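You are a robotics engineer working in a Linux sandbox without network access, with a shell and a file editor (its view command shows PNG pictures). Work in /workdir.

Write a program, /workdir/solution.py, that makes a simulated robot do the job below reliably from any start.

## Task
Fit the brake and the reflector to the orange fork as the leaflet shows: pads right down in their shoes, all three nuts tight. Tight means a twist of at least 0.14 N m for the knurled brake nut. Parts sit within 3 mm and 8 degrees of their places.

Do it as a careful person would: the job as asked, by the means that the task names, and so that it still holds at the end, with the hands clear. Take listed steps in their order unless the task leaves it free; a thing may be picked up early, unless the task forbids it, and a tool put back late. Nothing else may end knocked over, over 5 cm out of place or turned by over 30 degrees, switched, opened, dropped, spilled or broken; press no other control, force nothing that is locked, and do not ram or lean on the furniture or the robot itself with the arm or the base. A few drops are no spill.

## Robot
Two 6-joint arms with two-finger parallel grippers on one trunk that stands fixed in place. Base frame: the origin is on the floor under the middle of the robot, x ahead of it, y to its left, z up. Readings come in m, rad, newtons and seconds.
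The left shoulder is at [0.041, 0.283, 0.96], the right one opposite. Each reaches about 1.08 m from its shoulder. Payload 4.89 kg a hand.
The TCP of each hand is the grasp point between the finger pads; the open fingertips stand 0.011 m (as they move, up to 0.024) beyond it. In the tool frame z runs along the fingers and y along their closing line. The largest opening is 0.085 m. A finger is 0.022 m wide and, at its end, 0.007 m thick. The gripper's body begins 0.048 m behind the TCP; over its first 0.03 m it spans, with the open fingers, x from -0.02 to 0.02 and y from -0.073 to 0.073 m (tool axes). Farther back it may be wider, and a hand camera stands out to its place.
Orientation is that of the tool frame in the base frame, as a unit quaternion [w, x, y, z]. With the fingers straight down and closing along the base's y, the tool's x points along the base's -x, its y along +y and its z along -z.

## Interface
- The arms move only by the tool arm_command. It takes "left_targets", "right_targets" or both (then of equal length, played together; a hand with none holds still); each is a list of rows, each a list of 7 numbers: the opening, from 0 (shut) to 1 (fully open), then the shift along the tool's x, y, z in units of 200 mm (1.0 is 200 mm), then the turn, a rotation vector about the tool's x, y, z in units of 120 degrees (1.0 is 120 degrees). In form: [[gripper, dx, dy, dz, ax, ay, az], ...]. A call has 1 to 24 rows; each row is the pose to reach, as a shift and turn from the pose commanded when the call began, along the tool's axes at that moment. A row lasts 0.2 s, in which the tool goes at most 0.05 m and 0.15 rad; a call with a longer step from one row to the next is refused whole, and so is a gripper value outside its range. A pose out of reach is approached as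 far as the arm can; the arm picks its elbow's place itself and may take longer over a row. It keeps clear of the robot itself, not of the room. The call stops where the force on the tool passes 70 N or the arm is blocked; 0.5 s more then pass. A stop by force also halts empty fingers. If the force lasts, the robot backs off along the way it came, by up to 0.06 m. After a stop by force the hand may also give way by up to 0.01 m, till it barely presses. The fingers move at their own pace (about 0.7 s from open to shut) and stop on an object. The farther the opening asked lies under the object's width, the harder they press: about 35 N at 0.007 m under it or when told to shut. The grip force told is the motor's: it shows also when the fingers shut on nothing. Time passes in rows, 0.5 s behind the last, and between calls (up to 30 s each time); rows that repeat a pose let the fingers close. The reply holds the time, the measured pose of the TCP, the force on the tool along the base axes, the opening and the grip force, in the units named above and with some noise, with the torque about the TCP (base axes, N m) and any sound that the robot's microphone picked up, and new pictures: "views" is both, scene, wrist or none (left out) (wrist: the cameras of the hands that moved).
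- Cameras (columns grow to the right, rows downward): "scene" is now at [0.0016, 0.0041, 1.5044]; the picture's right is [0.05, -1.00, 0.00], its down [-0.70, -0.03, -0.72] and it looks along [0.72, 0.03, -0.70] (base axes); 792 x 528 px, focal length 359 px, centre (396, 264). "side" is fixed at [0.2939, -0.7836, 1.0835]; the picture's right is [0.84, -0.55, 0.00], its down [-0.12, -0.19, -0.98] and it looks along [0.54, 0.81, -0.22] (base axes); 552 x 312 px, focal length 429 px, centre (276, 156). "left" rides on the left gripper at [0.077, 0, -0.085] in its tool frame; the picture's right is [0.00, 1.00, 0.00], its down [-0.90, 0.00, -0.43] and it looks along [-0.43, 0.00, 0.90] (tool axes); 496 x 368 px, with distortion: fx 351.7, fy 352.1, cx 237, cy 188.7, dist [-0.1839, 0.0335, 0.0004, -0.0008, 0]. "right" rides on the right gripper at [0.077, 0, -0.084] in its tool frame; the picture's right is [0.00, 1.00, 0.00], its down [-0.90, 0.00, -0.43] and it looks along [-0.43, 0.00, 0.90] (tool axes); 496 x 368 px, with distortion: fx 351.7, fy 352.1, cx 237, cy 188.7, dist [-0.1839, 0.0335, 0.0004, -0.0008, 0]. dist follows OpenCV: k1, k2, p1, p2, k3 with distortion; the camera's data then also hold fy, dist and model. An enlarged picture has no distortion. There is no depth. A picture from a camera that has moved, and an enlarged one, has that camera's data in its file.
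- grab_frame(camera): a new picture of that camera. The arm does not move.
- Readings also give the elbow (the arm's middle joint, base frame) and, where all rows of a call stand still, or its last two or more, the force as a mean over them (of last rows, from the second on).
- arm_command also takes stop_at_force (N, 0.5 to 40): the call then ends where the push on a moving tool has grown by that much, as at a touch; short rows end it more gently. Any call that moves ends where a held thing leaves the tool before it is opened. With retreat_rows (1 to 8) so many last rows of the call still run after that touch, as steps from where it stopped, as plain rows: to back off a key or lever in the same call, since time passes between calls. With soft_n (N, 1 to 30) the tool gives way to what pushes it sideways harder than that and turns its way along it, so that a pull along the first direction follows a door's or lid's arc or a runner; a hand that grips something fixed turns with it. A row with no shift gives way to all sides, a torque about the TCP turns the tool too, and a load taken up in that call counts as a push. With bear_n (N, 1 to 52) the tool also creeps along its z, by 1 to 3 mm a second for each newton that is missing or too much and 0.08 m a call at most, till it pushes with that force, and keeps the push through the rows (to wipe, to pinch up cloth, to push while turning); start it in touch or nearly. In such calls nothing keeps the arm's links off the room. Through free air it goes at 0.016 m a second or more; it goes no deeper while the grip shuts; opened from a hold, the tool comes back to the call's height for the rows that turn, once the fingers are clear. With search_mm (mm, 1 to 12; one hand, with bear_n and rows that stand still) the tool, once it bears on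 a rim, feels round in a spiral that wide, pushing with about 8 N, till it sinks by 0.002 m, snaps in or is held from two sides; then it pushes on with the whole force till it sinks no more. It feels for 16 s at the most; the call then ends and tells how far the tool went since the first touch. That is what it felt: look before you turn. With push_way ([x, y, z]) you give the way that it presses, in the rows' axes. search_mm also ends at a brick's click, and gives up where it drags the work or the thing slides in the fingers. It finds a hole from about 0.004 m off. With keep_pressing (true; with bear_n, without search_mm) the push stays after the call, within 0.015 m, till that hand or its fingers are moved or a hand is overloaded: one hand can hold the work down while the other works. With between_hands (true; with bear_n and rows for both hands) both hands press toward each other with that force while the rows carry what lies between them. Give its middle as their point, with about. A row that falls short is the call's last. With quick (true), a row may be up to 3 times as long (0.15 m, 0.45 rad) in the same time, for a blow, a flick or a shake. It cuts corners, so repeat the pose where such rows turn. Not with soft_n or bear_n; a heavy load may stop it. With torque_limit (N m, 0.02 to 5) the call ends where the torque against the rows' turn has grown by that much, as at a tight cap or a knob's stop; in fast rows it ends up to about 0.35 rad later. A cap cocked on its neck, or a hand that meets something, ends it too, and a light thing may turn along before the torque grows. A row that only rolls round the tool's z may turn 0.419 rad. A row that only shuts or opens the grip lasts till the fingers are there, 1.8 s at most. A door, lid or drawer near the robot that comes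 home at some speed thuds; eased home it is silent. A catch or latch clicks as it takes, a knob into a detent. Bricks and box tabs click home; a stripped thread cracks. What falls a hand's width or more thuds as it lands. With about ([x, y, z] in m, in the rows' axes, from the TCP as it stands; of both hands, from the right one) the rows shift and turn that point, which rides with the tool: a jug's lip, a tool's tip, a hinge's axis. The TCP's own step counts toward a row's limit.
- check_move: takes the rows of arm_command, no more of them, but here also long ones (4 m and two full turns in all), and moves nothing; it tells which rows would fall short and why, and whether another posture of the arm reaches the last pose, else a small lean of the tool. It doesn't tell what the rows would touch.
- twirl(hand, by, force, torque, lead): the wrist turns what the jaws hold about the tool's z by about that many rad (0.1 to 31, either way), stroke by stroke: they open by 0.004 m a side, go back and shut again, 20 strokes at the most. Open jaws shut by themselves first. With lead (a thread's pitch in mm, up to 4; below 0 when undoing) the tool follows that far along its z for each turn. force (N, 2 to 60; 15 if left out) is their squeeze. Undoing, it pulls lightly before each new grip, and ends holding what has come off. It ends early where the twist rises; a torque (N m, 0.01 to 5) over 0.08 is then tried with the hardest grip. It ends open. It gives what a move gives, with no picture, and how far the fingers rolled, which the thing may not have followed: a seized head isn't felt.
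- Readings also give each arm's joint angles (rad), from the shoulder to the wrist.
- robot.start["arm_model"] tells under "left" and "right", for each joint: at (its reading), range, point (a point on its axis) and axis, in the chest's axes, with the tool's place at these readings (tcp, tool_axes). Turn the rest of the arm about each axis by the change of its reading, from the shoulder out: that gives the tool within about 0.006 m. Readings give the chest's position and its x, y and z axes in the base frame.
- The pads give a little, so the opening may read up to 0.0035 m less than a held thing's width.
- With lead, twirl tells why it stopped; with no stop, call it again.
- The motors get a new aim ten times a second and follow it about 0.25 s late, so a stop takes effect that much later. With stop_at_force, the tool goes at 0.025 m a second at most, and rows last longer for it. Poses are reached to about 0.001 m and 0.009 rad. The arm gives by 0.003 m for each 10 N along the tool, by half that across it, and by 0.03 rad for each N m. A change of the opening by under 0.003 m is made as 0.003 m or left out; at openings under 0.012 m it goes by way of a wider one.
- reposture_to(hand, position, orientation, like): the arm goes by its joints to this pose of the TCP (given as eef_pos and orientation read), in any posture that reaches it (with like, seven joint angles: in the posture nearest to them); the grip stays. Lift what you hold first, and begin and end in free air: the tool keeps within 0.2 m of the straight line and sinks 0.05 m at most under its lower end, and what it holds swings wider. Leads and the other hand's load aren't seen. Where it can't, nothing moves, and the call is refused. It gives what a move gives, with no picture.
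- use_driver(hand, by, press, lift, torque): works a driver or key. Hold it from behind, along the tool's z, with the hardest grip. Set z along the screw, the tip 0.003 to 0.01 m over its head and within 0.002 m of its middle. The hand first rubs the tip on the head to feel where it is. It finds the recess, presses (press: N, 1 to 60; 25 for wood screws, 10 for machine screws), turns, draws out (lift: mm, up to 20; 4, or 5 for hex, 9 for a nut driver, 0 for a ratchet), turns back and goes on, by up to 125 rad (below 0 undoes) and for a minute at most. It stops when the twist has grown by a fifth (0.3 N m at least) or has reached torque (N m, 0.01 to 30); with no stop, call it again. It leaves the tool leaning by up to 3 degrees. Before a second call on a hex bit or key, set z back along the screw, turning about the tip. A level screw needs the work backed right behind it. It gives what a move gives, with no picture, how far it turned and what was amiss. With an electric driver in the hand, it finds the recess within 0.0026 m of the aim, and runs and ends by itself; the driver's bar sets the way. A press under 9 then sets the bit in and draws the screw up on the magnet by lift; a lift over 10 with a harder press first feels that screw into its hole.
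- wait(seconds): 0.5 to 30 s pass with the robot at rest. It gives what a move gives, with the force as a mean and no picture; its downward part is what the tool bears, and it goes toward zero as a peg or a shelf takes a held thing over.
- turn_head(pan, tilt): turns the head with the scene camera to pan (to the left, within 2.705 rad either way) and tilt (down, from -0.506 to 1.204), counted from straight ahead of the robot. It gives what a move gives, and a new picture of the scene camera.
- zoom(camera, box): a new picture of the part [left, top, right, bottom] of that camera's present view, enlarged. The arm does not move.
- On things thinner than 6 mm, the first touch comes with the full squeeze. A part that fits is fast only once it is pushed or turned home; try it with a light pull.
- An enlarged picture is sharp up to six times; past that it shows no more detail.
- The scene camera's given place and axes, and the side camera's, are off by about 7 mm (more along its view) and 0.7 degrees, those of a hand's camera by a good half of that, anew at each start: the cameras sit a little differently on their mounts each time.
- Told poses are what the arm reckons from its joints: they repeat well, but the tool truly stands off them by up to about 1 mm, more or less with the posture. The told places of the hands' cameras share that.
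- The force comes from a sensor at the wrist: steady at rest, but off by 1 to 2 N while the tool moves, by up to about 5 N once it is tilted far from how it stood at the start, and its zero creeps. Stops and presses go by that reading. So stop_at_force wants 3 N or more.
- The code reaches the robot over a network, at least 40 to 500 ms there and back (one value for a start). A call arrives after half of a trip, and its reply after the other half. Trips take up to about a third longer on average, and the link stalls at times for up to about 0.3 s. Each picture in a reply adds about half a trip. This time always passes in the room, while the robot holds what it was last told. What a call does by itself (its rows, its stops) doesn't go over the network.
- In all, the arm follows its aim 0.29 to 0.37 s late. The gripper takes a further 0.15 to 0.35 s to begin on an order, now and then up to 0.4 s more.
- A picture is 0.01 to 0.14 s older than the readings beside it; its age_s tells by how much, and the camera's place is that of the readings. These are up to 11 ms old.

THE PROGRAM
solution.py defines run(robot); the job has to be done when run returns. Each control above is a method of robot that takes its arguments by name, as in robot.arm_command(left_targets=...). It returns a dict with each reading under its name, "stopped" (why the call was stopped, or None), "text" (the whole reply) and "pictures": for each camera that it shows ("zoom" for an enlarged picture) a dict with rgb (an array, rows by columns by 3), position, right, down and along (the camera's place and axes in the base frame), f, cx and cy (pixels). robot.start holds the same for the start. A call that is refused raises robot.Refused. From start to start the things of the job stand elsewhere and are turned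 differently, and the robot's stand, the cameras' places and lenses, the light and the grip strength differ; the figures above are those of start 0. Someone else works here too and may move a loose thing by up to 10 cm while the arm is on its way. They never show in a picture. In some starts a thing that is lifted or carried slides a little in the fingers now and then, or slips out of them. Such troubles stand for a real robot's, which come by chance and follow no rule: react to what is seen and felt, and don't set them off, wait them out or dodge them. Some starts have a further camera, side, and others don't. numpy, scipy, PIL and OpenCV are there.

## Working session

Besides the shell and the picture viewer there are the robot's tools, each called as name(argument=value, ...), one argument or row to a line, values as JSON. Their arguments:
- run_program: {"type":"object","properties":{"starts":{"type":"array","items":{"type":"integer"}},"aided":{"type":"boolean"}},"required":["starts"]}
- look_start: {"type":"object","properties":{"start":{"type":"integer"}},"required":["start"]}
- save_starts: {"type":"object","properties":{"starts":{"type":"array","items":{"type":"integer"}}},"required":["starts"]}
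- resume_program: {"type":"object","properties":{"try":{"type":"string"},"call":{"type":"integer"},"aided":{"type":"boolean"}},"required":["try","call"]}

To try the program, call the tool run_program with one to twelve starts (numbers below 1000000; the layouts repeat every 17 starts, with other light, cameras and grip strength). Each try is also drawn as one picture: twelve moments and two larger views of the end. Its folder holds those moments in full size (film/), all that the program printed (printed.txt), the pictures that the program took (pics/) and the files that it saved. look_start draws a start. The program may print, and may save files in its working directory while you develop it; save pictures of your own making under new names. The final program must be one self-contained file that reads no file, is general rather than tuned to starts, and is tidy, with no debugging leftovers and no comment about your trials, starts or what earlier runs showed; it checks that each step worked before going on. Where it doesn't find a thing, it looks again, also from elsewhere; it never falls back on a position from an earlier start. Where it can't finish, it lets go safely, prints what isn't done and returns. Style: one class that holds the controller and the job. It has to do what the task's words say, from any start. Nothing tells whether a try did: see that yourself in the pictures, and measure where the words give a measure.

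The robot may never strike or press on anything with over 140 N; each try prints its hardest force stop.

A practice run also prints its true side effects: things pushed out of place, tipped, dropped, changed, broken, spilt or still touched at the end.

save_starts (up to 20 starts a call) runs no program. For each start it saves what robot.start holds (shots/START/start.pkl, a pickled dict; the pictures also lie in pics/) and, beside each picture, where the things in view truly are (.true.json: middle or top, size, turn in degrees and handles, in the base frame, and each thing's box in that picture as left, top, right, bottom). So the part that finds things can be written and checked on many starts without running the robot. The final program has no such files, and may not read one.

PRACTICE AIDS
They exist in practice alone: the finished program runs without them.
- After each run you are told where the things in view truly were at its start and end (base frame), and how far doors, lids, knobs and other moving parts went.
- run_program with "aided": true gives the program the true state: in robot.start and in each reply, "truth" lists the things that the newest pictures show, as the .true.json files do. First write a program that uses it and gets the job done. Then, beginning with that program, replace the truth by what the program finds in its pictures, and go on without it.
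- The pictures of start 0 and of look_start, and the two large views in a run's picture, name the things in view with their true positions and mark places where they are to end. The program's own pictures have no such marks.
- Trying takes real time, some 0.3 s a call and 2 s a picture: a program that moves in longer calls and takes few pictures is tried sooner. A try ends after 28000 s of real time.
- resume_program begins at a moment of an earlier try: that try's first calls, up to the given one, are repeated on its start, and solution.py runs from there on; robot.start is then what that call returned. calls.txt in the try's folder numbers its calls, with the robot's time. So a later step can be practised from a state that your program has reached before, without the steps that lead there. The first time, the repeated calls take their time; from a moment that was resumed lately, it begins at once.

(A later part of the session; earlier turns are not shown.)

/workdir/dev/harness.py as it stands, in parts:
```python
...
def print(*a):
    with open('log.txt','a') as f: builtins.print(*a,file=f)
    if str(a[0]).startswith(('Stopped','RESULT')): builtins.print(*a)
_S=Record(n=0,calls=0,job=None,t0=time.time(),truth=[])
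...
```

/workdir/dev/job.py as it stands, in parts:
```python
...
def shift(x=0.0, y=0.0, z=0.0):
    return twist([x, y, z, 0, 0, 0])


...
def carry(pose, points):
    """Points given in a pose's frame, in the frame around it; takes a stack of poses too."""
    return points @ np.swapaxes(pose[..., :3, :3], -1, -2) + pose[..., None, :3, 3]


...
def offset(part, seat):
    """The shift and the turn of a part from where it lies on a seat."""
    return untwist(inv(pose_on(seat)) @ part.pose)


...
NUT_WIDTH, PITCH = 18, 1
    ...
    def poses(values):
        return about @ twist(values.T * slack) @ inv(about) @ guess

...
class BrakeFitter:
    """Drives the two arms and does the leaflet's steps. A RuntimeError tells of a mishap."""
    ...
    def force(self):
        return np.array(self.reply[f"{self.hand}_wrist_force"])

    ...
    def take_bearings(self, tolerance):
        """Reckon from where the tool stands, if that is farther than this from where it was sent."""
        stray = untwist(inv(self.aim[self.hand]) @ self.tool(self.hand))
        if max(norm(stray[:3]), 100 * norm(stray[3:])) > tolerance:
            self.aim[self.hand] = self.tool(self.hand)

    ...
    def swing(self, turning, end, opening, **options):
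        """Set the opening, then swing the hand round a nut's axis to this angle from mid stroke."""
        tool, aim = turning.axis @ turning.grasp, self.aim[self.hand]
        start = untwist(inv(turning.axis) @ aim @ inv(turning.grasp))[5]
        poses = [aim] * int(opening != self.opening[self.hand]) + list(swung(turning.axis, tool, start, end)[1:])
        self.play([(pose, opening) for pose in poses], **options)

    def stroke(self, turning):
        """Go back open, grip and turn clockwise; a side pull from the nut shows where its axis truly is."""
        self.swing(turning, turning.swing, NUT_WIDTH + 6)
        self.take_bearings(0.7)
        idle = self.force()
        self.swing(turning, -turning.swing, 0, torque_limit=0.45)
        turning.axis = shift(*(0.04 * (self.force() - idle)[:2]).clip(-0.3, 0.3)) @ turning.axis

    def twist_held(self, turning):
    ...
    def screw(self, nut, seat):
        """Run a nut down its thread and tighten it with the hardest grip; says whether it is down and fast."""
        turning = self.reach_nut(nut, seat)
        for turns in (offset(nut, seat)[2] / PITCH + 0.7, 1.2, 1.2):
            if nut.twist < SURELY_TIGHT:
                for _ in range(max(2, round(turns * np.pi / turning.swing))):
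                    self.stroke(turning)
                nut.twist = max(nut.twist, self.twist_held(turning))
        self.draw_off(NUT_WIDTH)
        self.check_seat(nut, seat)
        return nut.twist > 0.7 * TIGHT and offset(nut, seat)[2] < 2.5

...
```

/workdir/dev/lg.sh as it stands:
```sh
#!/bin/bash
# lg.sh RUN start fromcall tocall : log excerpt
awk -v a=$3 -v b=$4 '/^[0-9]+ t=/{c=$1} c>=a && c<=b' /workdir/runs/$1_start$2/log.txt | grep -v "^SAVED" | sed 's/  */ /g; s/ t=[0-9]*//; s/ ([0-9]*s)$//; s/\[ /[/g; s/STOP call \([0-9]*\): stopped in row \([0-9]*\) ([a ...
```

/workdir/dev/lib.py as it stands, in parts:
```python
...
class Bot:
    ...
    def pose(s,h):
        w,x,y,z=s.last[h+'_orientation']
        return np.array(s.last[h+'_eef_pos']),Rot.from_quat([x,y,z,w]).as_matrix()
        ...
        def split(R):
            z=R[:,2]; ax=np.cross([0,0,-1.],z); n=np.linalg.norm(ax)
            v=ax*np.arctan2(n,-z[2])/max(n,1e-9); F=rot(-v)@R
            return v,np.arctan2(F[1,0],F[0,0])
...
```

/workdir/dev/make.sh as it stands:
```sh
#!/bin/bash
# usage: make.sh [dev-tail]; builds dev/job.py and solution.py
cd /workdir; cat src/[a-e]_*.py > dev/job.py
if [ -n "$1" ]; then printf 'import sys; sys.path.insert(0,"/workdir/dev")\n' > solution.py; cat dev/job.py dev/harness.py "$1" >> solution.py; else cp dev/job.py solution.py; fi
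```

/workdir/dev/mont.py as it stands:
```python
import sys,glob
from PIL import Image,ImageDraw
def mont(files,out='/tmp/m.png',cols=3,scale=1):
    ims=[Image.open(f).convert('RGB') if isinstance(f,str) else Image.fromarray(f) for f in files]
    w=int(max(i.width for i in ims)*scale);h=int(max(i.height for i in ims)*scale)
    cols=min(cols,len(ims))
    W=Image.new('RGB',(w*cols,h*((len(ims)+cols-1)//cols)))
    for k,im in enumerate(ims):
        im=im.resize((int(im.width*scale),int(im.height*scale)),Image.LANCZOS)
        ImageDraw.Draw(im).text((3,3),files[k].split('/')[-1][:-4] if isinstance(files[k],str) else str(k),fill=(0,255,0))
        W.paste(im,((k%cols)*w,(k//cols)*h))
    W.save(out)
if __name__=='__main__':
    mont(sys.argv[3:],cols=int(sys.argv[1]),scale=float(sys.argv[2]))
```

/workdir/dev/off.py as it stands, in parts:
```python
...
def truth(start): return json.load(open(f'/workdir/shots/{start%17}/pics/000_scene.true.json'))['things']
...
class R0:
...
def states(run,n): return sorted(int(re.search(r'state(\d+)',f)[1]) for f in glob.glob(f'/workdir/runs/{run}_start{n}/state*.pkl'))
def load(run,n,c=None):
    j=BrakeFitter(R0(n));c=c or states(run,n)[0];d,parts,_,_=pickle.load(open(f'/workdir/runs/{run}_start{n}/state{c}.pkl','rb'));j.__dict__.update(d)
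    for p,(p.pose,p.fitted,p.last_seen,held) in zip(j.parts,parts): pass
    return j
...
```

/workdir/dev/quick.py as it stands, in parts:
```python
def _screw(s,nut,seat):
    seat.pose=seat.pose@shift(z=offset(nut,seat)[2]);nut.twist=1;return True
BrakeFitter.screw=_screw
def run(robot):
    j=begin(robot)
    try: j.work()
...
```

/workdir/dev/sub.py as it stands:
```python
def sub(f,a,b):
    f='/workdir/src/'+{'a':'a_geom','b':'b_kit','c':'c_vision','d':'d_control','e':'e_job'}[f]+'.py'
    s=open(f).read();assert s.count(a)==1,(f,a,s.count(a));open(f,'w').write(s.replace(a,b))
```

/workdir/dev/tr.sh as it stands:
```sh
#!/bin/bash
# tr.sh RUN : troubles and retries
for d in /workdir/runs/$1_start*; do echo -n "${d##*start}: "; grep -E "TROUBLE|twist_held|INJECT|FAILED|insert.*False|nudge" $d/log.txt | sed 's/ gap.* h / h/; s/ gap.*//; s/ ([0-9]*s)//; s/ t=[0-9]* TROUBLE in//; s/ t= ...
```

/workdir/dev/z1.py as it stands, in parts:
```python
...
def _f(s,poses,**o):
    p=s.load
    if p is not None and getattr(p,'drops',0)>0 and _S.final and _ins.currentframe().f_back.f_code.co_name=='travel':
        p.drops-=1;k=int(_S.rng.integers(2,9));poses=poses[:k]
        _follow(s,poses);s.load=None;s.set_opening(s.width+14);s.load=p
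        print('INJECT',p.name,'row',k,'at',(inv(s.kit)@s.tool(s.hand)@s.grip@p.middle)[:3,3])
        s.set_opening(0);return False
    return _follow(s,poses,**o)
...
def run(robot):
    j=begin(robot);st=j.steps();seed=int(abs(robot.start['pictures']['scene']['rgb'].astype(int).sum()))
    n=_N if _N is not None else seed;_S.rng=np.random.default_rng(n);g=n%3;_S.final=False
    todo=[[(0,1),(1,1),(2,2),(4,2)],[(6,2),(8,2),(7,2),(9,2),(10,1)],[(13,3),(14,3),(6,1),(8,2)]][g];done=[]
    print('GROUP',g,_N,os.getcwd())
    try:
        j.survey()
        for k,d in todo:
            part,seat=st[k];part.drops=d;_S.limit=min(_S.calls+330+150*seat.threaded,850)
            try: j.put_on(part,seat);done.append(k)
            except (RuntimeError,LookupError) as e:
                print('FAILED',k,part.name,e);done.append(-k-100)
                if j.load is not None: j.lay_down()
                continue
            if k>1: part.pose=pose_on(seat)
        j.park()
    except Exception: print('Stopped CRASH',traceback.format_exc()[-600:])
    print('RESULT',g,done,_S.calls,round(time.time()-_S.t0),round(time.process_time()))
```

```bash
cd /workdir/dev; python3 - <<'E'
from off import *
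j=BrakeFitter(R0(0))
for run in('028','033','027'):
  for d in sorted(glob.glob(f'/workdir/runs/{run}_start*')):
    n=int(d.split('start')[1]);s=pickle.load(open(f'{d}/state{states(run,n)[0]}.pkl','rb'));o=[]
    for a,p in zip(j.arms,s[1]):
        t=[t for t in truth(n) if t['name'].startswith(a.name[:5])][0];c=(a.shape.points.min(0)+a.shape.points.max(0))/2
        o.append(None if p[0] is None else round(norm((carry(s[0]['kit']@p[0],c[None])[0]-1000*np.array(t['centre']))[:2])))
    print(n,o,end=' ')
  print()
E
grep -h "TROUBLE in take" ../runs/02[4578]*/log.txt | cut -d' ' -f3- | sort | uniq -c; grep -l "TROUBLE in take.*not where" ../runs/0*/log.txt
```

```text
179 [2, 2] 21 [2, 2] 22 [1, 1] 25 [2, 3] 27 [2, 1] 30 [0, 1] 32 [1, 1] 46 [1, 3] 48 [1, 1] 53 [0, 2] 67 [1, 2] 79 [1, 2] 
101 [1, 1] 179 [2, 2] 48 [1, 34] 54 [1, 1] 55 [1, 0] 57 [0, 0] 58 [1, 2] 60 [1, 2] 66 [1, 2] 67 [0, 2] 79 [1, 1] 96 [1, 1] 
20 [1, 2] 28 [1, 2] 29 [1, 1] 31 [1, 1] 39 [2, 1] 42 [2, 1] 45 [1, 0] 49 [0, 2]       7 TROUBLE in take: stopped in row 1 (left hand): the held thing left the tool; the commanded pose is now the measured one
      2 TROUBLE in take: stopped in row 1 (right hand): the held thing left the tool; the commanded pose is now the measured one
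      3 TROUBLE in take: the booster is not where it should be
      1 TROUBLE in take: the clamp arm is not where it should be
      1 TROUBLE in take: the fingers met something beside the booster
      1 TROUBLE in take: the fingers met something beside the cradle arm
      4 TROUBLE in take: the fingers met something beside the nut
      1 TROUBLE in take: the fingers met something beside the pad
     16 TROUBLE in take: the fingers met something beside the reflector
      4 TROUBLE in take: the fingers met something beside the sleeve
      2 TROUBLE in take: the fingers met something beside the washer
      5 TROUBLE in take: the pad is not where it should be
      1 TROUBLE in take: the reflector is not where it should be
      5 TROUBLE in take: the washer is not where it should be
../runs/024_start16/log.txt
../runs/024_start2/log.txt
../runs/024_start7/log.txt
../runs/025_start107/log.txt
../runs/027_start31/log.txt
../runs/027_start42/log.txt
../runs/027_start45/log.txt
../runs/027_start63/log.txt
../runs/027_start64/log.txt
../runs/028_start67/log.txtTraceback (most recent call last):
  File "<stdin>", line 5, in <module>
IndexError: list index out of range
```

```bash
cd /workdir; dev/lg.sh 033 48 20 30 | cut -c1-140; dev/lg.sh 033 48 85 122 | cut -c1-140; grep -c "beside the reflector" runs/02[4578]*/log.txt | grep -v ":0"
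```

```text
22 calibrate : 8 found gap 85.1 F [2.5 -0.6 -0.9]
 fit001 find_kit q=0.59 [-7.2 3.2 -2.5 0 0 -0.8] 
 fit002 find_kit q=0.60 [0. 0 -0.1 0 0 0.1] 
28 find_kit : gap 85.1 F [1. -2.4 -1.6]
 fit003 measure_loose q=0.38 [0.6 0 -0.9 -0.2 -1.2 0 ] err [0.6 0 0.4] dyaw 0 tilt 55/55
 fit004 measure_loose q=0.20 [-2.2 0 -0.7 0 0 4. ] err [1.4 -2.8 1.4] dyaw 4 tilt 55/55
 fit005 measure_loose q=0.38 [-0.1 -0.6 0.1 -2.5 0.8 -0.8] err [0.6 0 0.4] dyaw 0 tilt 55/55
 fit006 measure_loose q=0.21 [-2.4 -0.2 -0.6 0 0 4.2] err [1.6 -2.9 1.6] dyaw 4 tilt 55/55
 fit007 measure_loose q=0.38 [3. 0.8 -0.7 0.5 -8.6 -5.1] err [0.6 0 0.4] dyaw 0 tilt 55/55
 fit008 measure_loose q=0.21 [-2.4 -0.2 -0.6 0 0 4.2] err [1.6 -2.9 1.6] dyaw 4 tilt 55/55
 fit009 measure_loose q=0.38 [-0.4 1.4 -1.2 12.9 0.6 2.2] err [0.6 0 0.4] dyaw 0 tilt 55/55
 fit010 measure_loose q=0.20 [-2.1 0.1 -0.8 0 0 3.9] err [1.3 -2.7 1.3] dyaw 4 tilt 55/55
 fit011 measure_loose q=0.35 [0.4 -0.5 -0.8 1.5 -3.9 0.3] err [12. 30.6 25.7] dyaw -131 tilt 15/55
 fit012 measure_loose q=0.23 [-1. 1.2 -0.4 0 0 -0.8] err [8.5 27.3 24.9] dyaw -132 tilt 0/55
 fit013 measure_loose q=0.16 [-0.4 -0.3 0 -1.5 1. 0.1] err [11.1 6.4 8.1] dyaw -9 tilt 109/55
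 fit014 measure_loose q=0.12 [-1.2 0.8 0.7 0 0 -0.7] err [11. 4.5 2.5] dyaw -8 tilt 90/55
28 spot cradle arm: 1 found gap 85.1 F [1. -2.4 -1.6]
85 check_seat clamp arm: off [-0.3 0 1.1 1. 2.4 0.4] gap 70.5 F [0.2 -0.3 1.2]
85 put_on clamp arm: gap 70.5 F [0.2 -0.3 1.2]
85 route cradle arm: cost 2.91 left w23 seat fork g[-5. 3. 9.] [lean 46 az -104 camz -0.4 spare 157][lean 15 az -120 camz 0.3 spare 47]
 fit036 come_to q=0.66 [-0.6 0.3 -1.9 -0.3 0.3 0 ] err [0.9 0 0.4] dyaw 0 tilt 55/55
 fit037 come_to q=0.60 [0.2 -0.6 0 0. 0 -0.4] err [1.4 0.1 0.4] dyaw -0 tilt 55/55
98 take cradle arm: gap 22.8 F [2.1 -1.4 -1.3]
99 slide : False gap 22.8 F [2. -1.5 -2.9] h 14.7
 fit038 measure_load q=0.61 [-0.2 -0.4 -0.1 0.8 -1.1 3.7] err [-0.8 1.2 -1.5] dyaw 0 tilt 1/2
 fit039 measure_load q=0.64 [-0.2 0.1 -0.1 0.6 0.2 -0.1] err [-0.8 1.5 -1.5] dyaw 0 tilt 1/2
 fit040 measure_base q=0.51 [-0.2 0.3 -0.8 0 0 0 ] 
112 line_up : gap 22.8 F [0.6 -1. -1.2]
 STOP 116 r12 force
116 slide : True gap 22.8 F [0.3 -1.4 0.1] h -0.5
116 insert : True gap 22.8 F [0.3 -1.4 0.1] h -0.5
 fit041 measure_base q=0.56 [-0.2 0 -0.3 0 0 0 ] 
 fit042 check_seat q=0.71 [-0.2 0.2 -0.7 2.5 0.7 0 ] err [-0.8 0.9 -0.2] dyaw -0 tilt 3/3
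122 check_seat cradle arm: off [-0.4 -0.2 1. -0.7 2.5 0 ] gap 70.5 F [0.8 -0.3 -1.3]
122 put_on cradle arm: gap 70.5 F [0.8 -0.3 -1.3]
122 route pad: cost 1.00 left w12.0 seat clamp arm g[0. -3. 60.] [lean 15 az 180 camz 0.3 spare 175][lean 16 az 9 camz 0.3 spare 47]
 fit043 come_to q=0.79 [-0.2 -0.5 0.1 -0.2 -0.3 -0.4] err [0.2 0.1 -0.9] dyaw -1 tilt 0/0
 fit044 come_to q=0.75 [0. -0.1 0 0. 0 0. ] err [0.3 0.2 -0.9] dyaw -1 tilt 0/0
runs/027_start62/log.txt:16
```

```bash
cd /workdir/dev; python3 - <<'E'
from sub import sub
sub('e','''    def stroke(self, turning):
        """Go back open, grip and turn clockwise; a side pull from the nut shows where its axis truly is."""
        self.swing(turning, turning.swing, NUT_WIDTH + 6)
        self.take_bearings(0.7)
        idle = self.force()
        self.swing(turning, -turning.swing, 0, torque_limit=0.45)
        turning.axis = shift(*(0.04 * (self.force() - idle)[:2]).clip(-0.3, 0.3)) @ turning.axis
''','''    def run_down(self, turning, turns):
        """Turn a nut clockwise, stroke by stroke; a side pull from it shows where its axis truly is."""
        self.swing(turning, -turning.swing, NUT_WIDTH + 6)
        idle = self.force()
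        for _ in range(max(2, round(turns * np.pi / turning.swing))):
            self.swing(turning, turning.swing, NUT_WIDTH + 6)
            self.take_bearings(0.7)
            self.swing(turning, -turning.swing, 0, torque_limit=0.45)
            turning.axis = shift(*(0.04 * (self.force() - idle)[:2]).clip(-0.3, 0.3)) @ turning.axis
''')
sub('e','''                for _ in range(max(2, round(turns * np.pi / turning.swing))):
                    self.stroke(turning)
''','''                self.run_down(turning, turns)
''')
s=open('z1.py').read()
s=s.replace("k=int(_S.rng.integers(2,9));poses=poses[:k]","k=int(_S.rng.choice([3,4,4,5,5,6,6,7,9,10,13,18]));poses=poses[:k]")
s=s.replace("_S.calls+330+150*seat.threaded,850","_S.calls+330,850").replace("[(13,3),(14,3),(6,1),(8,2)]","[(13,3),(14,3),(10,2),(8,2)]").replace("(9,2),(10,1)]","(9,2)]")
s+='''
def _screw(s,nut,seat):
    seat.pose=seat.pose@shift(z=offset(nut,seat)[2]);nut.twist=1;return True
BrakeFitter.screw=_screw
'''
s=s.replace("[(13,3),(14,3),(10,2),(8,2)]","[(13,3),(14,3),(10,3)]")
open('z2.py','w').write(s)
E
./make.sh dev/z2.py; grep -h "held thing left" ../runs/033*/log.txt | cut -c1-60
```

```text
  STOP call 478: stopped in row 5 (right hand): the held thi
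  STOP call 454: stopped in row 8 (left hand): the held thin
  STOP call 242: stopped in row 7 (right hand): the held thi
  STOP call 476: stopped in row 1 (left hand): the held thin
  STOP call 396: stopped in row 4 (left hand): the held thin
  STOP call 498: stopped in row 5 (left hand): the held thin
  STOP call 538: stopped in row 6 (left hand): the held thin
```

run_program(
  starts=[402,403,404,405,406,407,408,409,410,417,418,419],
  aided=true,
)

```text
start 402: the program ran to its end; ended at 1857 s after 866 calls; force stops 0; side effects: none; picture: runs/035_start402/film.png
truly, at the start (base frame, m): cradle brake arm middle [0.826, 0.404, 0.743], turned 179.0 degrees; clamp brake arm middle [0.745, -0.298, 0.741], turned -128.0 degrees; brake pad middle [0.81, 0.18, 0.769], turned -90.0 degrees; boss washer middle [0.8, 0.08, 0.752], turned -90.0 degrees; booster sleeve middle [0.855, 0.08, 0.757], turned -90.0 degrees; brake pad middle [0.81, 0.135, 0.769], turned -90.0 degrees; boss washer middle [0.8, 0.032, 0.752], turned -90.0 degrees; booster sleeve middle [0.855, 0.032, 0.757], turned -90.0 degrees; brake booster middle [0.985, 0.359, 0.753], turned -90.0 degrees; white reflector middle [0.985, -0.343, 0.754], turned -90.0 degrees; knurled brake nut middle [0.825, -0.035, 0.756], turned -90.0 degrees; knurled brake nut middle [0.825, -0.085, 0.756], turned -90.0 degrees; knurled brake nut middle [0.825, -0.135, 0.756], turned -90.0 degrees
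truly, at the end (base frame, m): cradle brake arm middle [0.947, -0.033, 0.794], turned -90.0 degrees; clamp brake arm middle [1.023, -0.03, 0.796], turned -90.0 degrees; brake pad middle [0.958, -0.046, 0.776], turned 91.0 degrees; boss washer middle [0.8, 0.08, 0.752], turned -90.0 degrees; booster sleeve middle [0.855, 0.08, 0.757], turned -90.0 degrees; brake pad middle [0.912, -0.085, 0.744], turned 180.0 degrees; boss washer middle [0.8, 0.032, 0.752], turned -90.0 degrees; booster sleeve middle [0.855, 0.032, 0.757], turned -90.0 degrees; brake booster middle [0.985, 0.359, 0.753], turned -90.0 degrees; white reflector middle [0.985, -0.343, 0.754], turned -90.0 degrees; knurled brake nut middle [0.825, -0.035, 0.756], turned -90.0 degrees; knurled brake nut middle [0.825, -0.085, 0.756], turned -90.0 degrees; knurled brake nut middle [0.825, -0.135, 0.756], turned -90.0 degrees
RESULT 0 [0, 1, -102, -104] 866 2262 275

start 403: the program ran to its end; ended at 2015 s after 891 calls; force stops 0; side effects: none; picture: runs/035_start403/film.png
truly, at the start (base frame, m): cradle brake arm middle [0.785, 0.35, 0.764], turned 91.0 degrees; clamp brake arm middle [0.803, -0.301, 0.772], turned -128.0 degrees; brake pad middle [0.76, 0.18, 0.769], turned -90.0 degrees; boss washer middle [0.75, 0.08, 0.752], turned -90.0 degrees; booster sleeve middle [0.805, 0.08, 0.757], turned -90.0 degrees; brake pad middle [0.76, 0.135, 0.769], turned -90.0 degrees; boss washer middle [0.75, 0.032, 0.752], turned -90.0 degrees; booster sleeve middle [0.805, 0.032, 0.757], turned -90.0 degrees; brake booster middle [0.935, 0.359, 0.753], turned -90.0 degrees; white reflector middle [0.935, -0.343, 0.754], turned -90.0 degrees; knurled brake nut middle [0.775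, -0.035, 0.756], turned -90.0 degrees; knurled brake nut middle [0.775, -0.085, 0.756], turned -90.0 degrees; knurled brake nut middle [0.775, -0.135, 0.756], turned -90.0 degrees
truly, at the end (base frame, m): cradle brake arm middle [0.785, 0.35, 0.764], turned 92.0 degrees; clamp brake arm middle [0.803, -0.301, 0.772], turned -128.0 degrees; brake pad middle [0.76, 0.18, 0.769], turned -90.0 degrees; boss washer middle [0.874, 0.016, 0.747], turned -76.0 degrees; booster sleeve middle [0.69, -0.189, 0.737], turned 162.0 degrees; brake pad middle [0.76, 0.135, 0.769], turned -90.0 degrees; boss washer middle [0.893, 0.015, 0.822], turned 175.0 degrees; booster sleeve middle [0.805, 0.032, 0.757], turned -90.0 degrees; brake booster middle [0.935, 0.359, 0.753], turned -90.0 degrees; white reflector middle [0.935, -0.343, 0.754], turned -90.0 degrees; knurled brake nut middle [0.775, -0.035, 0.756], turned -90.0 degrees; knurled brake nut middle [0.775, -0.085, 0.756], turned -90.0 degrees; knurled brake nut middle [0.775, -0.135, 0.756], turned -90.0 degrees
RESULT 1 [-106, -108, -107, -109] 891 2534 360

start 404: the program ran to its end; ended at 1772 s after 874 calls; force stops 1, the hardest at 75 N; side effects: none; picture: runs/035_start404/film.png
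truly, at the start (base frame, m): cradle brake arm middle [0.725, 0.383, 0.743], turned 39.0 degrees; clamp brake arm middle [0.677, -0.261, 0.745], turned 145.0 degrees; brake pad middle [0.71, 0.23, 0.769], turned -90.0 degrees; boss washer middle [0.7, 0.13, 0.752], turned -90.0 degrees; booster sleeve middle [0.755, 0.13, 0.757], turned -90.0 degrees; brake pad middle [0.71, 0.185, 0.769], turned -90.0 degrees; boss washer middle [0.7, 0.082, 0.752], turned -90.0 degrees; booster sleeve middle [0.755, 0.082, 0.757], turned -90.0 degrees; brake booster middle [0.885, 0.409, 0.753], turned -90.0 degrees; white reflector middle [0.885, -0.293, 0.754], turned -90.0 degrees; knurled brake nut middle [0.725, 0.015, 0.756], turned -90.0 degrees; knurled brake nut middle [0.725, -0.035, 0.756], turned -90.0 degrees; knurled brake nut middle [0.725, -0.085, 0.756], turned -90.0 degrees; brake board middle [0.81, 0.065, 0.759], turned -90.0 degrees; fork jig middle [0.885, 0.062, 0.793], turned -90.0 degrees
truly, at the end (base frame, m): cradle brake arm middle [0.729, 0.387, 0.743], turned 40.0 degrees; clamp brake arm middle [0.684, -0.257, 0.745], turned 145.0 degrees; brake pad middle [0.715, 0.234, 0.769], turned -90.0 degrees; boss washer middle [0.705, 0.134, 0.752], turned -90.0 degrees; booster sleeve middle [0.76, 0.134, 0.757], turned -90.0 degrees; brake pad middle [0.715, 0.189, 0.769], turned -90.0 degrees; boss washer middle [0.706, 0.086, 0.752], turned -90.0 degrees; booster sleeve middle [0.76, 0.086, 0.757], turned -90.0 degrees; brake booster middle [0.872, 0.209, 0.803], turned -94.0 degrees; white reflector middle [0.898, -0.091, 0.812], turned -86.0 degrees; knurled brake nut middle [0.731, 0.019, 0.756], turned -90.0 degrees; knurled brake nut middle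 [0.731, -0.031, 0.756], turned -90.0 degrees; knurled brake nut middle [0.853, -0.052, 0.751], turned -78.0 degrees
RESULT 2 [13, -114, -110] 874 2328 364

start 405: the program ran to its end; ended at 1835 s after 873 calls; force stops 0; side effects: none; picture: runs/035_start405/film.png
truly, at the start (base frame, m): cradle brake arm middle [0.74, 0.346, 0.769], turned 45.0 degrees; clamp brake arm middle [0.716, -0.28, 0.757], turned 12.0 degrees; brake pad middle [0.71, 0.23, 0.769], turned -90.0 degrees; boss washer middle [0.7, 0.13, 0.752], turned -90.0 degrees; booster sleeve middle [0.755, 0.13, 0.757], turned -90.0 degrees; brake pad middle [0.71, 0.185, 0.769], turned -90.0 degrees; boss washer middle [0.7, 0.082, 0.752], turned -90.0 degrees; booster sleeve middle [0.755, 0.082, 0.757], turned -90.0 degrees; brake booster middle [0.885, 0.409, 0.753], turned -90.0 degrees; white reflector middle [0.885, -0.293, 0.754], turned -90.0 degrees; knurled brake nut middle [0.725, 0.015, 0.756], turned -90.0 degrees; knurled brake nut middle [0.725, -0.035, 0.756], turned -90.0 degrees; knurled brake nut middle [0.725, -0.085, 0.756], turned -90.0 degrees
truly, at the end (base frame, m): cradle brake arm middle [0.847, 0.017, 0.794], turned -90.0 degrees; clamp brake arm middle [0.923, 0.02, 0.796], turned -91.0 degrees; brake pad middle [0.74, 0.187, 0.744], turned -139.0 degrees; boss washer middle [0.7, 0.13, 0.752], turned -90.0 degrees; booster sleeve middle [0.755, 0.129, 0.757], turned -122.0 degrees; brake pad middle [0.736, 0.163, 0.769], turned -80.0 degrees; boss washer middle [0.7, 0.082, 0.752], turned -90.0 degrees; booster sleeve middle [0.755, 0.082, 0.757], turned -90.0 degrees; brake booster middle [0.885, 0.409, 0.753], turned -90.0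 degrees; white reflector middle [0.885, -0.293, 0.754], turned -90.0 degrees; knurled brake nut middle [0.725, 0.015, 0.756], turned -90.0 degrees; knurled brake nut middle [0.725, -0.035, 0.756], turned -90.0 degrees; knurled brake nut middle [0.725, -0.085, 0.756], turned -90.0 degrees
RESULT 0 [0, 1, -102, -104] 873 2343 370

start 406: the program ran to its end; ended at 1492 s after 714 calls; force stops 0; side effects: none; picture: runs/035_start406/film.png
truly, at the start (base frame, m): cradle brake arm middle [0.734, 0.479, 0.743], turned 132.0 degrees; clamp brake arm middle [0.713, -0.181, 0.74], turned 81.0 degrees; brake pad middle [0.76, 0.28, 0.769], turned -90.0 degrees; boss washer middle [0.75, 0.18, 0.752], turned -90.0 degrees; booster sleeve middle [0.805, 0.18, 0.757], turned -90.0 degrees; brake pad middle [0.76, 0.235, 0.769], turned -90.0 degrees; boss washer middle [0.75, 0.132, 0.752], turned -90.0 degrees; booster sleeve middle [0.805, 0.132, 0.757], turned -90.0 degrees; brake booster middle [0.935, 0.459, 0.753], turned -90.0 degrees; white reflector middle [0.935, -0.243, 0.754], turned -90.0 degrees; knurled brake nut middle [0.775, 0.065, 0.756], turned -90.0 degrees; knurled brake nut middle [0.775, 0.015, 0.756], turned -90.0 degrees; knurled brake nut middle [0.775, -0.035, 0.756], turned -90.0 degrees
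truly, at the end (base frame, m): cradle brake arm middle [0.734, 0.478, 0.743], turned 132.0 degrees; clamp brake arm middle [0.713, -0.181, 0.74], turned 80.0 degrees; brake pad middle [0.76, 0.28, 0.769], turned -90.0 degrees; boss washer middle [0.977, 0.115, 0.822], turned 16.0 degrees; booster sleeve middle [0.977, 0.115, 0.829], turned -92.0 degrees; brake pad middle [0.76, 0.235, 0.769], turned -90.0 degrees; boss washer middle [0.846, 0.125, 0.74], turned -31.0 degrees; booster sleeve middle [0.893, 0.114, 0.827], turned -4.0 degrees; brake booster middle [0.935, 0.459, 0.753], turned -90.0 degrees; white reflector middle [0.935, -0.243, 0.754], turned -90.0 degrees; knurled brake nut middle [0.775, 0.065, 0.756], turned -90.0 degrees; knurled brake nut middle [0.775, 0.015, 0.756], turned -90.0 degrees; knurled brake nut middle [0.775, -0.035, 0.756], turned -90.0 degrees
RESULT 1 [6, 8, -107, 9] 714 1999 191

start 407: the program ran to its end; ended at 2616 s after 1029 calls; force stops 0; side effects: none; picture: runs/035_start407/film.png
truly, at the start (base frame, m): cradle brake arm middle [0.755, 0.436, 0.743], turned 68.0 degrees; clamp brake arm middle [0.791, -0.239, 0.742], turned 124.0 degrees; brake pad middle [0.76, 0.33, 0.769], turned -90.0 degrees; boss washer middle [0.75, 0.23, 0.752], turned -90.0 degrees; booster sleeve middle [0.805, 0.23, 0.757], turned -90.0 degrees; brake pad middle [0.76, 0.285, 0.769], turned -90.0 degrees; boss washer middle [0.75, 0.182, 0.752], turned -90.0 degrees; booster sleeve middle [0.805, 0.182, 0.757], turned -90.0 degrees; brake booster middle [0.935, 0.509, 0.753], turned -90.0 degrees; white reflector middle [0.935, -0.193, 0.754], turned -90.0 degrees; knurled brake nut middle [0.775, 0.115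, 0.756], turned -90.0 degrees; knurled brake nut middle [0.775, 0.065, 0.756], turned -90.0 degrees; knurled brake nut middle [0.775, 0.015, 0.756], turned -90.0 degrees
truly, at the end (base frame, m): cradle brake arm middle [0.755, 0.436, 0.743], turned 68.0 degrees; clamp brake arm middle [0.791, -0.239, 0.742], turned 124.0 degrees; brake pad middle [0.76, 0.33, 0.769], turned -90.0 degrees; boss washer middle [0.75, 0.23, 0.752], turned -90.0 degrees; booster sleeve middle [0.805, 0.23, 0.757], turned -90.0 degrees; brake pad middle [0.76, 0.285, 0.769], turned -90.0 degrees; boss washer middle [0.75, 0.182, 0.752], turned -90.0 degrees; booster sleeve middle [0.805, 0.182, 0.757], turned -90.0 degrees; brake booster middle [0.891, 0.169, 0.78], turned -90.0 degrees; white reflector middle [0.961, -0.152, 0.744], turned 108.0 degrees; knurled brake nut middle [0.775, 0.115, 0.756], turned -90.0 degrees; knurled brake nut middle [0.775, 0.065, 0.756], turned -90.0 degrees; knurled brake nut middle [0.978, -0.043, 0.751], turned -62.0 degrees
RESULT 2 [-113, -114, -110] 1029 2760 382

start 408: the program ran to its end; ended at 1447 s after 727 calls; force stops 0; side effects: none; picture: runs/035_start408/film.png
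truly, at the start (base frame, m): cradle brake arm middle [0.73, 0.344, 0.743], turned 16.0 degrees; clamp brake arm middle [0.689, -0.215, 0.745], turned -92.0 degrees; brake pad middle [0.71, 0.13, 0.769], turned -90.0 degrees; boss washer middle [0.7, 0.03, 0.752], turned -90.0 degrees; booster sleeve middle [0.755, 0.03, 0.757], turned -90.0 degrees; brake pad middle [0.71, 0.085, 0.769], turned -90.0 degrees; boss washer middle [0.7, -0.018, 0.752], turned -90.0 degrees; booster sleeve middle [0.755, -0.018, 0.757], turned -90.0 degrees; brake booster middle [0.885, 0.309, 0.753], turned -90.0 degrees; white reflector middle [0.885, -0.393, 0.754], turned -90.0 degrees; knurled brake nut middle [0.725, -0.085, 0.756], turned -90.0 degrees; knurled brake nut middle [0.725, -0.135, 0.756], turned -90.0 degrees; knurled brake nut middle [0.725, -0.185, 0.756], turned -83.0 degrees
truly, at the end (base frame, m): cradle brake arm middle [0.846, -0.083, 0.794], turned -90.0 degrees; clamp brake arm middle [0.923, -0.08, 0.796], turned -91.0 degrees; brake pad middle [0.903, -0.065, 0.802], turned -91.0 degrees; boss washer middle [0.7, 0.03, 0.752], turned -90.0 degrees; booster sleeve middle [0.755, 0.03, 0.757], turned -90.0 degrees; brake pad middle [0.898, -0.111, 0.776], turned -92.0 degrees; boss washer middle [0.7, -0.018, 0.752], turned -90.0 degrees; booster sleeve middle [0.755, -0.018, 0.757], turned -90.0 degrees; brake booster middle [0.885, 0.309, 0.753], turned -90.0 degrees; white reflector middle [0.885, -0.393, 0.754], turned -90.0 degrees; knurled brake nut middle [0.725, -0.085, 0.756], turned -90.0 degrees; knurled brake nut middle [0.724, -0.135, 0.756], turned -89.0 degrees; knurled brake nut middle [0.725, -0.185, 0.756], turned -83.0 degrees
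RESULT 0 [0, 1, 2, -104] 727 1906 230

start 409: the program ran to its end; ended at 2044 s after 853 calls; force stops 0; side effects: none; picture: runs/035_start409/film.png
truly, at the start (base frame, m): cradle brake arm middle [0.704, 0.345, 0.743], turned 90.0 degrees; clamp brake arm middle [0.773, -0.31, 0.745], turned 65.0 degrees; brake pad middle [0.71, 0.23, 0.769], turned -90.0 degrees; boss washer middle [0.7, 0.13, 0.752], turned -90.0 degrees; booster sleeve middle [0.755, 0.13, 0.757], turned -90.0 degrees; brake pad middle [0.71, 0.185, 0.769], turned -90.0 degrees; boss washer middle [0.7, 0.082, 0.752], turned -90.0 degrees; booster sleeve middle [0.755, 0.082, 0.757], turned -90.0 degrees; brake booster middle [0.885, 0.409, 0.753], turned -90.0 degrees; white reflector middle [0.885, -0.293, 0.754], turned -90.0 degrees; knurled brake nut middle [0.725, 0.015, 0.756], turned -90.0 degrees; knurled brake nut middle [0.725, -0.035, 0.756], turned -90.0 degrees; knurled brake nut middle [0.725, -0.085, 0.756], turned -90.0 degrees; brake board middle [0.81, 0.065, 0.759], turned -90.0 degrees
truly, at the end (base frame, m): cradle brake arm middle [0.705, 0.345, 0.743], turned 90.0 degrees; clamp brake arm middle [0.773, -0.309, 0.745], turned 65.0 degrees; brake pad middle [0.71, 0.23, 0.769], turned -90.0 degrees; boss washer middle [0.927, 0.065, 0.822], turned -44.0 degrees; booster sleeve middle [0.927, 0.065, 0.829], turned 142.0 degrees; brake pad middle [0.71, 0.185, 0.769], turned -90.0 degrees; boss washer middle [0.843, 0.065, 0.822], turned 62.0 degrees; booster sleeve middle [0.864, 0.021, 0.753], turned 94.0 degrees; brake booster middle [0.885, 0.409, 0.753], turned -90.0 degrees; white reflector middle [0.885, -0.293, 0.754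], turned -90.0 degrees; knurled brake nut middle [0.725, 0.015, 0.756], turned -90.0 degrees; knurled brake nut middle [0.725, -0.035, 0.756], turned -90.0 degrees; knurled brake nut middle [0.725, -0.085, 0.756], turned -90.0 degrees
solution.py:483: RuntimeWarning: overflow encountered in cast
  view.edges = np.array([
RESULT 1 [6, 8, 7, -109] 853 2600 299

start 410: the program ran to its end; ended at 2108 s after 925 calls; force stops 0; side effects: none; picture: runs/035_start410/film.png
truly, at the start (base frame, m): cradle brake arm middle [0.792, 0.508, 0.743], turned 44.0 degrees; clamp brake arm middle [0.712, -0.169, 0.742], turned 48.0 degrees; brake pad middle [0.76, 0.28, 0.769], turned -90.0 degrees; boss washer middle [0.75, 0.18, 0.752], turned -90.0 degrees; booster sleeve middle [0.805, 0.18, 0.757], turned -90.0 degrees; brake pad middle [0.76, 0.235, 0.769], turned -90.0 degrees; boss washer middle [0.75, 0.132, 0.752], turned -90.0 degrees; booster sleeve middle [0.805, 0.132, 0.757], turned -90.0 degrees; brake booster middle [0.935, 0.459, 0.753], turned -90.0 degrees; white reflector middle [0.935, -0.243, 0.754], turned -90.0 degrees; knurled brake nut middle [0.775, 0.065, 0.756], turned -90.0 degrees; knurled brake nut middle [0.775, 0.015, 0.756], turned -90.0 degrees; knurled brake nut middle [0.775, -0.035, 0.756], turned -90.0 degrees
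truly, at the end (base frame, m): cradle brake arm middle [0.792, 0.508, 0.743], turned 44.0 degrees; clamp brake arm middle [0.712, -0.169, 0.741], turned 48.0 degrees; brake pad middle [0.76, 0.28, 0.769], turned -90.0 degrees; boss washer middle [0.75, 0.18, 0.752], turned -90.0 degrees; booster sleeve middle [0.805, 0.18, 0.757], turned -90.0 degrees; brake pad middle [0.76, 0.235, 0.769], turned -90.0 degrees; boss washer middle [0.75, 0.132, 0.752], turned -90.0 degrees; booster sleeve middle [0.805, 0.132, 0.757], turned -90.0 degrees; brake booster middle [0.935, 0.038, 0.805], turned -97.0 degrees; white reflector middle [0.936, -0.085, 0.81], turned -90.0 degrees; knurled brake nut middle [0.775, 0.065, 0.756], turned -90.0 degrees; knurled brake nut middle [0.775, 0.015, 0.756], turned -90.0 degrees; knurled brake nut middle [0.935, -0.019, 0.821], turned -22.0 degrees
RESULT 2 [-113, 14, -110] 925 2462 367

start 417: the program ran to its end; ended at 1485 s after 687 calls; force stops 0; side effects: none; picture: runs/035_start417/film.png
truly, at the start (base frame, m): cradle brake arm middle [0.722, 0.312, 0.743], turned -12.0 degrees; clamp brake arm middle [0.72, -0.15, 0.741], turned -66.0 degrees; brake pad middle [0.76, 0.18, 0.769], turned -90.0 degrees; boss washer middle [0.75, 0.08, 0.752], turned -90.0 degrees; booster sleeve middle [0.805, 0.08, 0.757], turned -90.0 degrees; brake pad middle [0.76, 0.135, 0.769], turned -90.0 degrees; boss washer middle [0.75, 0.032, 0.752], turned -90.0 degrees; booster sleeve middle [0.805, 0.032, 0.757], turned -90.0 degrees; brake booster middle [0.935, 0.359, 0.753], turned -90.0 degrees; white reflector middle [0.935, -0.343, 0.754], turned -90.0 degrees; knurled brake nut middle [0.775, -0.035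, 0.756], turned -90.0 degrees; knurled brake nut middle [0.775, -0.085, 0.756], turned -90.0 degrees; knurled brake nut middle [0.775, -0.135, 0.756], turned -90.0 degrees; brake board middle [0.86, 0.015, 0.759], turned -90.0 degrees
truly, at the end (base frame, m): cradle brake arm middle [0.897, -0.033, 0.794], turned -90.0 degrees; clamp brake arm middle [0.973, -0.03, 0.796], turned -90.0 degrees; brake pad middle [0.953, -0.015, 0.802], turned 90.0 degrees; boss washer middle [0.75, 0.08, 0.752], turned -90.0 degrees; booster sleeve middle [0.785, 0.063, 0.746], turned -57.0 degrees; brake pad middle [0.917, -0.015, 0.802], turned -90.0 degrees; boss washer middle [0.75, 0.032, 0.752], turned -90.0 degrees; booster sleeve middle [0.805, 0.032, 0.757], turned -90.0 degrees; brake booster middle [0.935, 0.359, 0.753], turned -90.0 degrees; white reflector middle [0.935, -0.343, 0.754], turned -90.0 degrees; knurled brake nut middle [0.775, -0.035, 0.756], turned -90.0 degrees; knurled brake nut middle [0.775, -0.085, 0.756], turned -90.0 degrees; knurled brake nut middle [0.775, -0.135, 0.756], turned -90.0 degrees
RESULT 0 [0, 1, 2, 4] 687 1931 185

start 418: the program ran to its end; ended at 1890 s after 871 calls; force stops 0; side effects: none; picture: runs/035_start418/film.png
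truly, at the start (base frame, m): cradle brake arm middle [0.787, 0.385, 0.743], turned 90.0 degrees; clamp brake arm middle [0.699, -0.204, 0.745], turned -104.0 degrees; brake pad middle [0.71, 0.28, 0.769], turned -90.0 degrees; boss washer middle [0.7, 0.18, 0.752], turned -90.0 degrees; booster sleeve middle [0.755, 0.18, 0.757], turned -90.0 degrees; brake pad middle [0.71, 0.235, 0.769], turned -90.0 degrees; boss washer middle [0.7, 0.132, 0.752], turned -90.0 degrees; booster sleeve middle [0.755, 0.132, 0.757], turned -90.0 degrees; brake booster middle [0.885, 0.459, 0.753], turned -90.0 degrees; white reflector middle [0.885, -0.243, 0.754], turned -90.0 degrees; knurled brake nut middle [0.725, 0.065, 0.756], turned -90.0 degrees; knurled brake nut middle [0.725, 0.015, 0.756], turned -90.0 degrees; knurled brake nut middle [0.725, -0.035, 0.756], turned -90.0 degrees; brake board middle [0.81, 0.115, 0.759], turned -90.0 degrees; fork jig middle [0.885, 0.112, 0.793], turned -90.0 degrees
truly, at the end (base frame, m): cradle brake arm middle [0.787, 0.385, 0.743], turned 90.0 degrees; clamp brake arm middle [0.699, -0.204, 0.745], turned -104.0 degrees; brake pad middle [0.71, 0.28, 0.769], turned -90.0 degrees; boss washer middle [0.885, 0.145, 0.747], turned -69.0 degrees; booster sleeve middle [0.727, 0.281, 0.746], turned 156.0 degrees; brake pad middle [0.71, 0.235, 0.769], turned -90.0 degrees; boss washer middle [0.726, 0.113, 0.74], turned -123.0 degrees; booster sleeve middle [0.755, 0.132, 0.757], turned -90.0 degrees; brake booster middle [0.885, 0.459, 0.753], turned -90.0 degrees; white reflector middle [0.885, -0.243, 0.754], turned -90.0 degrees; knurled brake nut middle [0.725, 0.065, 0.756], turned -90.0 degrees; knurled brake nut middle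 [0.725, 0.015, 0.756], turned -90.0 degrees; knurled brake nut middle [0.725, -0.035, 0.756], turned -90.0 degrees
RESULT 1 [-106, -108, -107, -109] 871 2328 341

start 419: the program ran to its end; ended at 1657 s after 872 calls; force stops 0; side effects: none; picture: runs/035_start419/film.png
truly, at the start (base frame, m): cradle brake arm middle [0.826, 0.404, 0.743], turned 179.0 degrees; clamp brake arm middle [0.745, -0.298, 0.741], turned -128.0 degrees; brake pad middle [0.81, 0.18, 0.769], turned -90.0 degrees; boss washer middle [0.8, 0.08, 0.752], turned -90.0 degrees; booster sleeve middle [0.855, 0.08, 0.757], turned -90.0 degrees; brake pad middle [0.81, 0.135, 0.769], turned -90.0 degrees; boss washer middle [0.8, 0.032, 0.752], turned -90.0 degrees; booster sleeve middle [0.855, 0.032, 0.757], turned -90.0 degrees; brake booster middle [0.985, 0.359, 0.753], turned -90.0 degrees; white reflector middle [0.985, -0.343, 0.754], turned -90.0 degrees; knurled brake nut middle [0.825, -0.035, 0.756], turned -90.0 degrees; knurled brake nut middle [0.825, -0.085, 0.756], turned -90.0 degrees; knurled brake nut middle [0.825, -0.135, 0.756], turned -90.0 degrees
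truly, at the end (base frame, m): cradle brake arm middle [0.826, 0.404, 0.743], turned 179.0 degrees; clamp brake arm middle [0.745, -0.298, 0.741], turned -128.0 degrees; brake pad middle [0.81, 0.18, 0.769], turned -90.0 degrees; boss washer middle [0.8, 0.08, 0.752], turned -90.0 degrees; booster sleeve middle [0.855, 0.08, 0.757], turned -90.0 degrees; brake pad middle [0.81, 0.135, 0.769], turned -90.0 degrees; boss washer middle [0.8, 0.032, 0.752], turned -90.0 degrees; booster sleeve middle [0.855, 0.032, 0.757], turned -90.0 degrees; brake booster middle [0.974, 0.014, 0.778], turned -1.0 degrees; white reflector middle [1.039, -0.133, 0.751], turned -128.0 degrees; knurled brake nut middle [0.825, -0.035, 0.756], turned -90.0 degrees; knurled brake nut middle [0.825, -0.085, 0.756], turned -90.0 degrees; knurled brake nut middle [1.101, -0.183, 0.739], turned 90.0 degrees
RESULT 2 [-113, -114, -110] 872 2118 347
```

```bash
cd /workdir; W=1500 dev/tr.sh 035 | sed 's/ [0-9]* line_up [a-z ]* lost |//g; s/INJECT/\n   >/g; s/take fingers met something beside the/met/g' | cut -c1-420
```

```text
402: 
   > clamp arm row 9 at [152 -84 89] | 
   > cradle arm row 5 at [-248 -186 176] | 255 check_seat cradle arm lost | 
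   > pad row 4 at [-136 -157 150] | 
   > pad row 13 at [ 59 -27 149] | 709 put_on: dev limit | FAILED 2 pad dev limit | 
   > pad row 18 at [ 62 -63 123] | 
   > pad row 4 at [ 62 -63 123] | 865 put_on: dev limit | FAILED 4 pad dev limit | 
403: 
   > washer row 7 at [ -9 -80 139] | 108 slide washer lost | 
   > washer row 4 at [ -1 -64 134] | 387 put_on: dev limit | FAILED 6 washer dev limit | 
   > sleeve row 3 at [ -64 -129 145] | 
   > sleeve row 18 at [114 -51 132] | 738 put_on: dev limit | FAILED 8 sleeve dev limit | 
   > washer row 9 at [ -7 -158 55] | 
   > washer row 5 at [ -10 -150 119] | 833 slide washer lost | 888 put_on: dev limit | FAILED 7 washer dev limit | 888 put_on: dev limit | FAILED 9 sleeve dev limit | 
404: 
   > reflector row 18 at [223 28 98] | 
   > reflector row 5 at [ 211 -176 93] | 
   > reflector row 6 at [ 198 -157 106] | 
   > nut row 6 at [ 147 -133 53] | 
   > nut row 10 at [138 -53 97 ] | 
   > nut row 5 at [137 -50 102] | 390 take: stopped in row 3 (right hand) held thing left the tool; the commanded pose is now the measured one | 408 take: stopped in row 3 (right hand) force on the tool passed its limit at 75 N (the readings are from after the stop); the commanded pose is now the measured one | 425 met nut | 442 take: stopped in row 3 (right hand) held thing left the tool; the commanded pose is now t
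   > booster row 9 at [-131 -6 134] | 873 search booster is nowhere to be seen | FAILED 10 booster the booster is nowhere to be seen | 
405: 
   > clamp arm row 5 at [ 317 -177 83] | 
   > cradle arm row 13 at [-210 -157 150 ] | 
   > pad row 4 at [-145 -163 135] | 651 put_on: dev limit | FAILED 2 pad dev limit | 
   > pad row 4 at [ -97 -149 149] | 872 put_on: dev limit | FAILED 4 pad dev limit | 
406: 
   > washer row 10 at [ -55 -147 124] | 
   > washer row 3 at [ -78 -191 118] | 
   > sleeve row 10 at [-21 -75 130] | 
   > sleeve row 3 at [ -9 -78 126] | 
   > washer row 6 at [ -8 -165 49] | 
   > washer row 18 at [ -0 -122 62] | 364 take: stopped in row 1 (left hand) held thing left the tool; the commanded pose is now the measured one | 420 slide washer lost | 460 take: stopped in row 1 (left hand) held thing left the tool; the commanded pose is now the measured one | 485 slide washer lost | 597 take: stopped in row 1 (left hand) held thing left the tool; the commanded pose is now the measured one | 607 
   > sleeve row 5 at [ -12 -121 114] | 
   > sleeve row 6 at [ -16 -105 43] | 
407: 
   > reflector row 4 at [313 10 88] | 
   > reflector row 4 at [268 19 91] | 144 met reflector | 392 put_on: dev limit | FAILED 13 reflector dev limit | 
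   > nut row 9 at [ 158 -116 51] | 
   > nut row 5 at [ 156 -102 95] | 
   > nut row 9 at [187 11 97 ] | 739 put_on: dev limit | FAILED 14 nut dev limit | 
   > booster row 18 at [ 3 -19 133] | 1028 search booster is nowhere to be seen | FAILED 10 booster the booster is nowhere to be seen | 
408: 
   > clamp arm row 5 at [ 130 -124 150 ] | 
   > cradle arm row 7 at [-322 -146 170] | 
   > pad row 3 at [-164 -175 164] | 255 miss h16.8 | 275 miss h16.2 | 
   > pad row 4 at [-137 -155 149] | 
   > pad row 13 at [ 77 13 149] | 726 put_on: dev limit | FAILED 4 pad dev limit | 
409: 
   > washer row 4 at [ -63 -179 139 ] | 
   > washer row 5 at [ -50 -108 75 ] | 
   > sleeve row 6 at [-56 -84 69] | 
   > sleeve row 5 at [-59 -69 96 ] | 
   > washer row 13 at [ -24 -136 65] | 343 slide washer lost | 
   > washer row 3 at [ -35 -128 75 ] | 437 check_seat washer lost | 476 slide washer lost | 542 slide sleeve lost | 727 miss h5.7 | 
   > sleeve row 9 at [ 7 -90 130] | 
   > sleeve row 13 at [ 42 -47 111] | 852 put_on: dev limit | FAILED 9 sleeve dev limit | 
410: 
   > reflector row 5 at [282 17 89] | 
   > reflector row 6 at [214 0 93] | 535 put_on: dev limit | FAILED 13 reflector dev limit | 
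   > nut row 18 at [ 140 -110 64] | 
   > nut row 13 at [148 -81 46] | 
   > nut row 10 at [132 -53 97] | 
   > booster row 13 at [ 1 -17 133] | 
   > booster row 10 at [ 79 16 152] | 916 slide booster lost | 924 put_on: dev limit | FAILED 10 booster dev limit | 
417: 
   > clamp arm row 4 at [ 143 -204 103] | 
   > cradle arm row 18 at [ -79 -106 163] | 231 check_seat cradle arm lost | 
   > pad row 4 at [-156 -169 149] | 
   > pad row 6 at [ -80 -119 149] | 
   > pad row 5 at [ 10 -95 106 ] | 
   > pad row 10 at [ 63 -64 125] | 
418: 
   > washer row 6 at [ -21 -104 139] | 
   > washer row 5 at [-19 -49 135] | 144 slide washer lost | 398 put_on: dev limit | FAILED 6 washer dev limit | 
   > sleeve row 5 at [ -56 -117 144] | 
   > sleeve row 18 at [-18 -50 144] | 740 put_on: dev limit | FAILED 8 sleeve dev limit | 
   > washer row 7 at [ -3 -154 52] | 790 slide washer lost | 870 put_on: dev limit | FAILED 7 washer dev limit | 870 put_on: dev limit | FAILED 9 sleeve dev limit | 
419: 
   > reflector row 10 at [148 25 119] | 381 put_on: dev limit | FAILED 13 reflector dev limit | 
   > nut row 18 at [187 11 97] | 447 met nut | 729 put_on: dev limit | FAILED 14 nut dev limit | 
   > booster row 10 at [-113 -14 133] | 
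   > booster row 10 at [-72 -24 162] | 818 met booster | 871 put_on: dev limit | FAILED 10 booster dev limit | 
```

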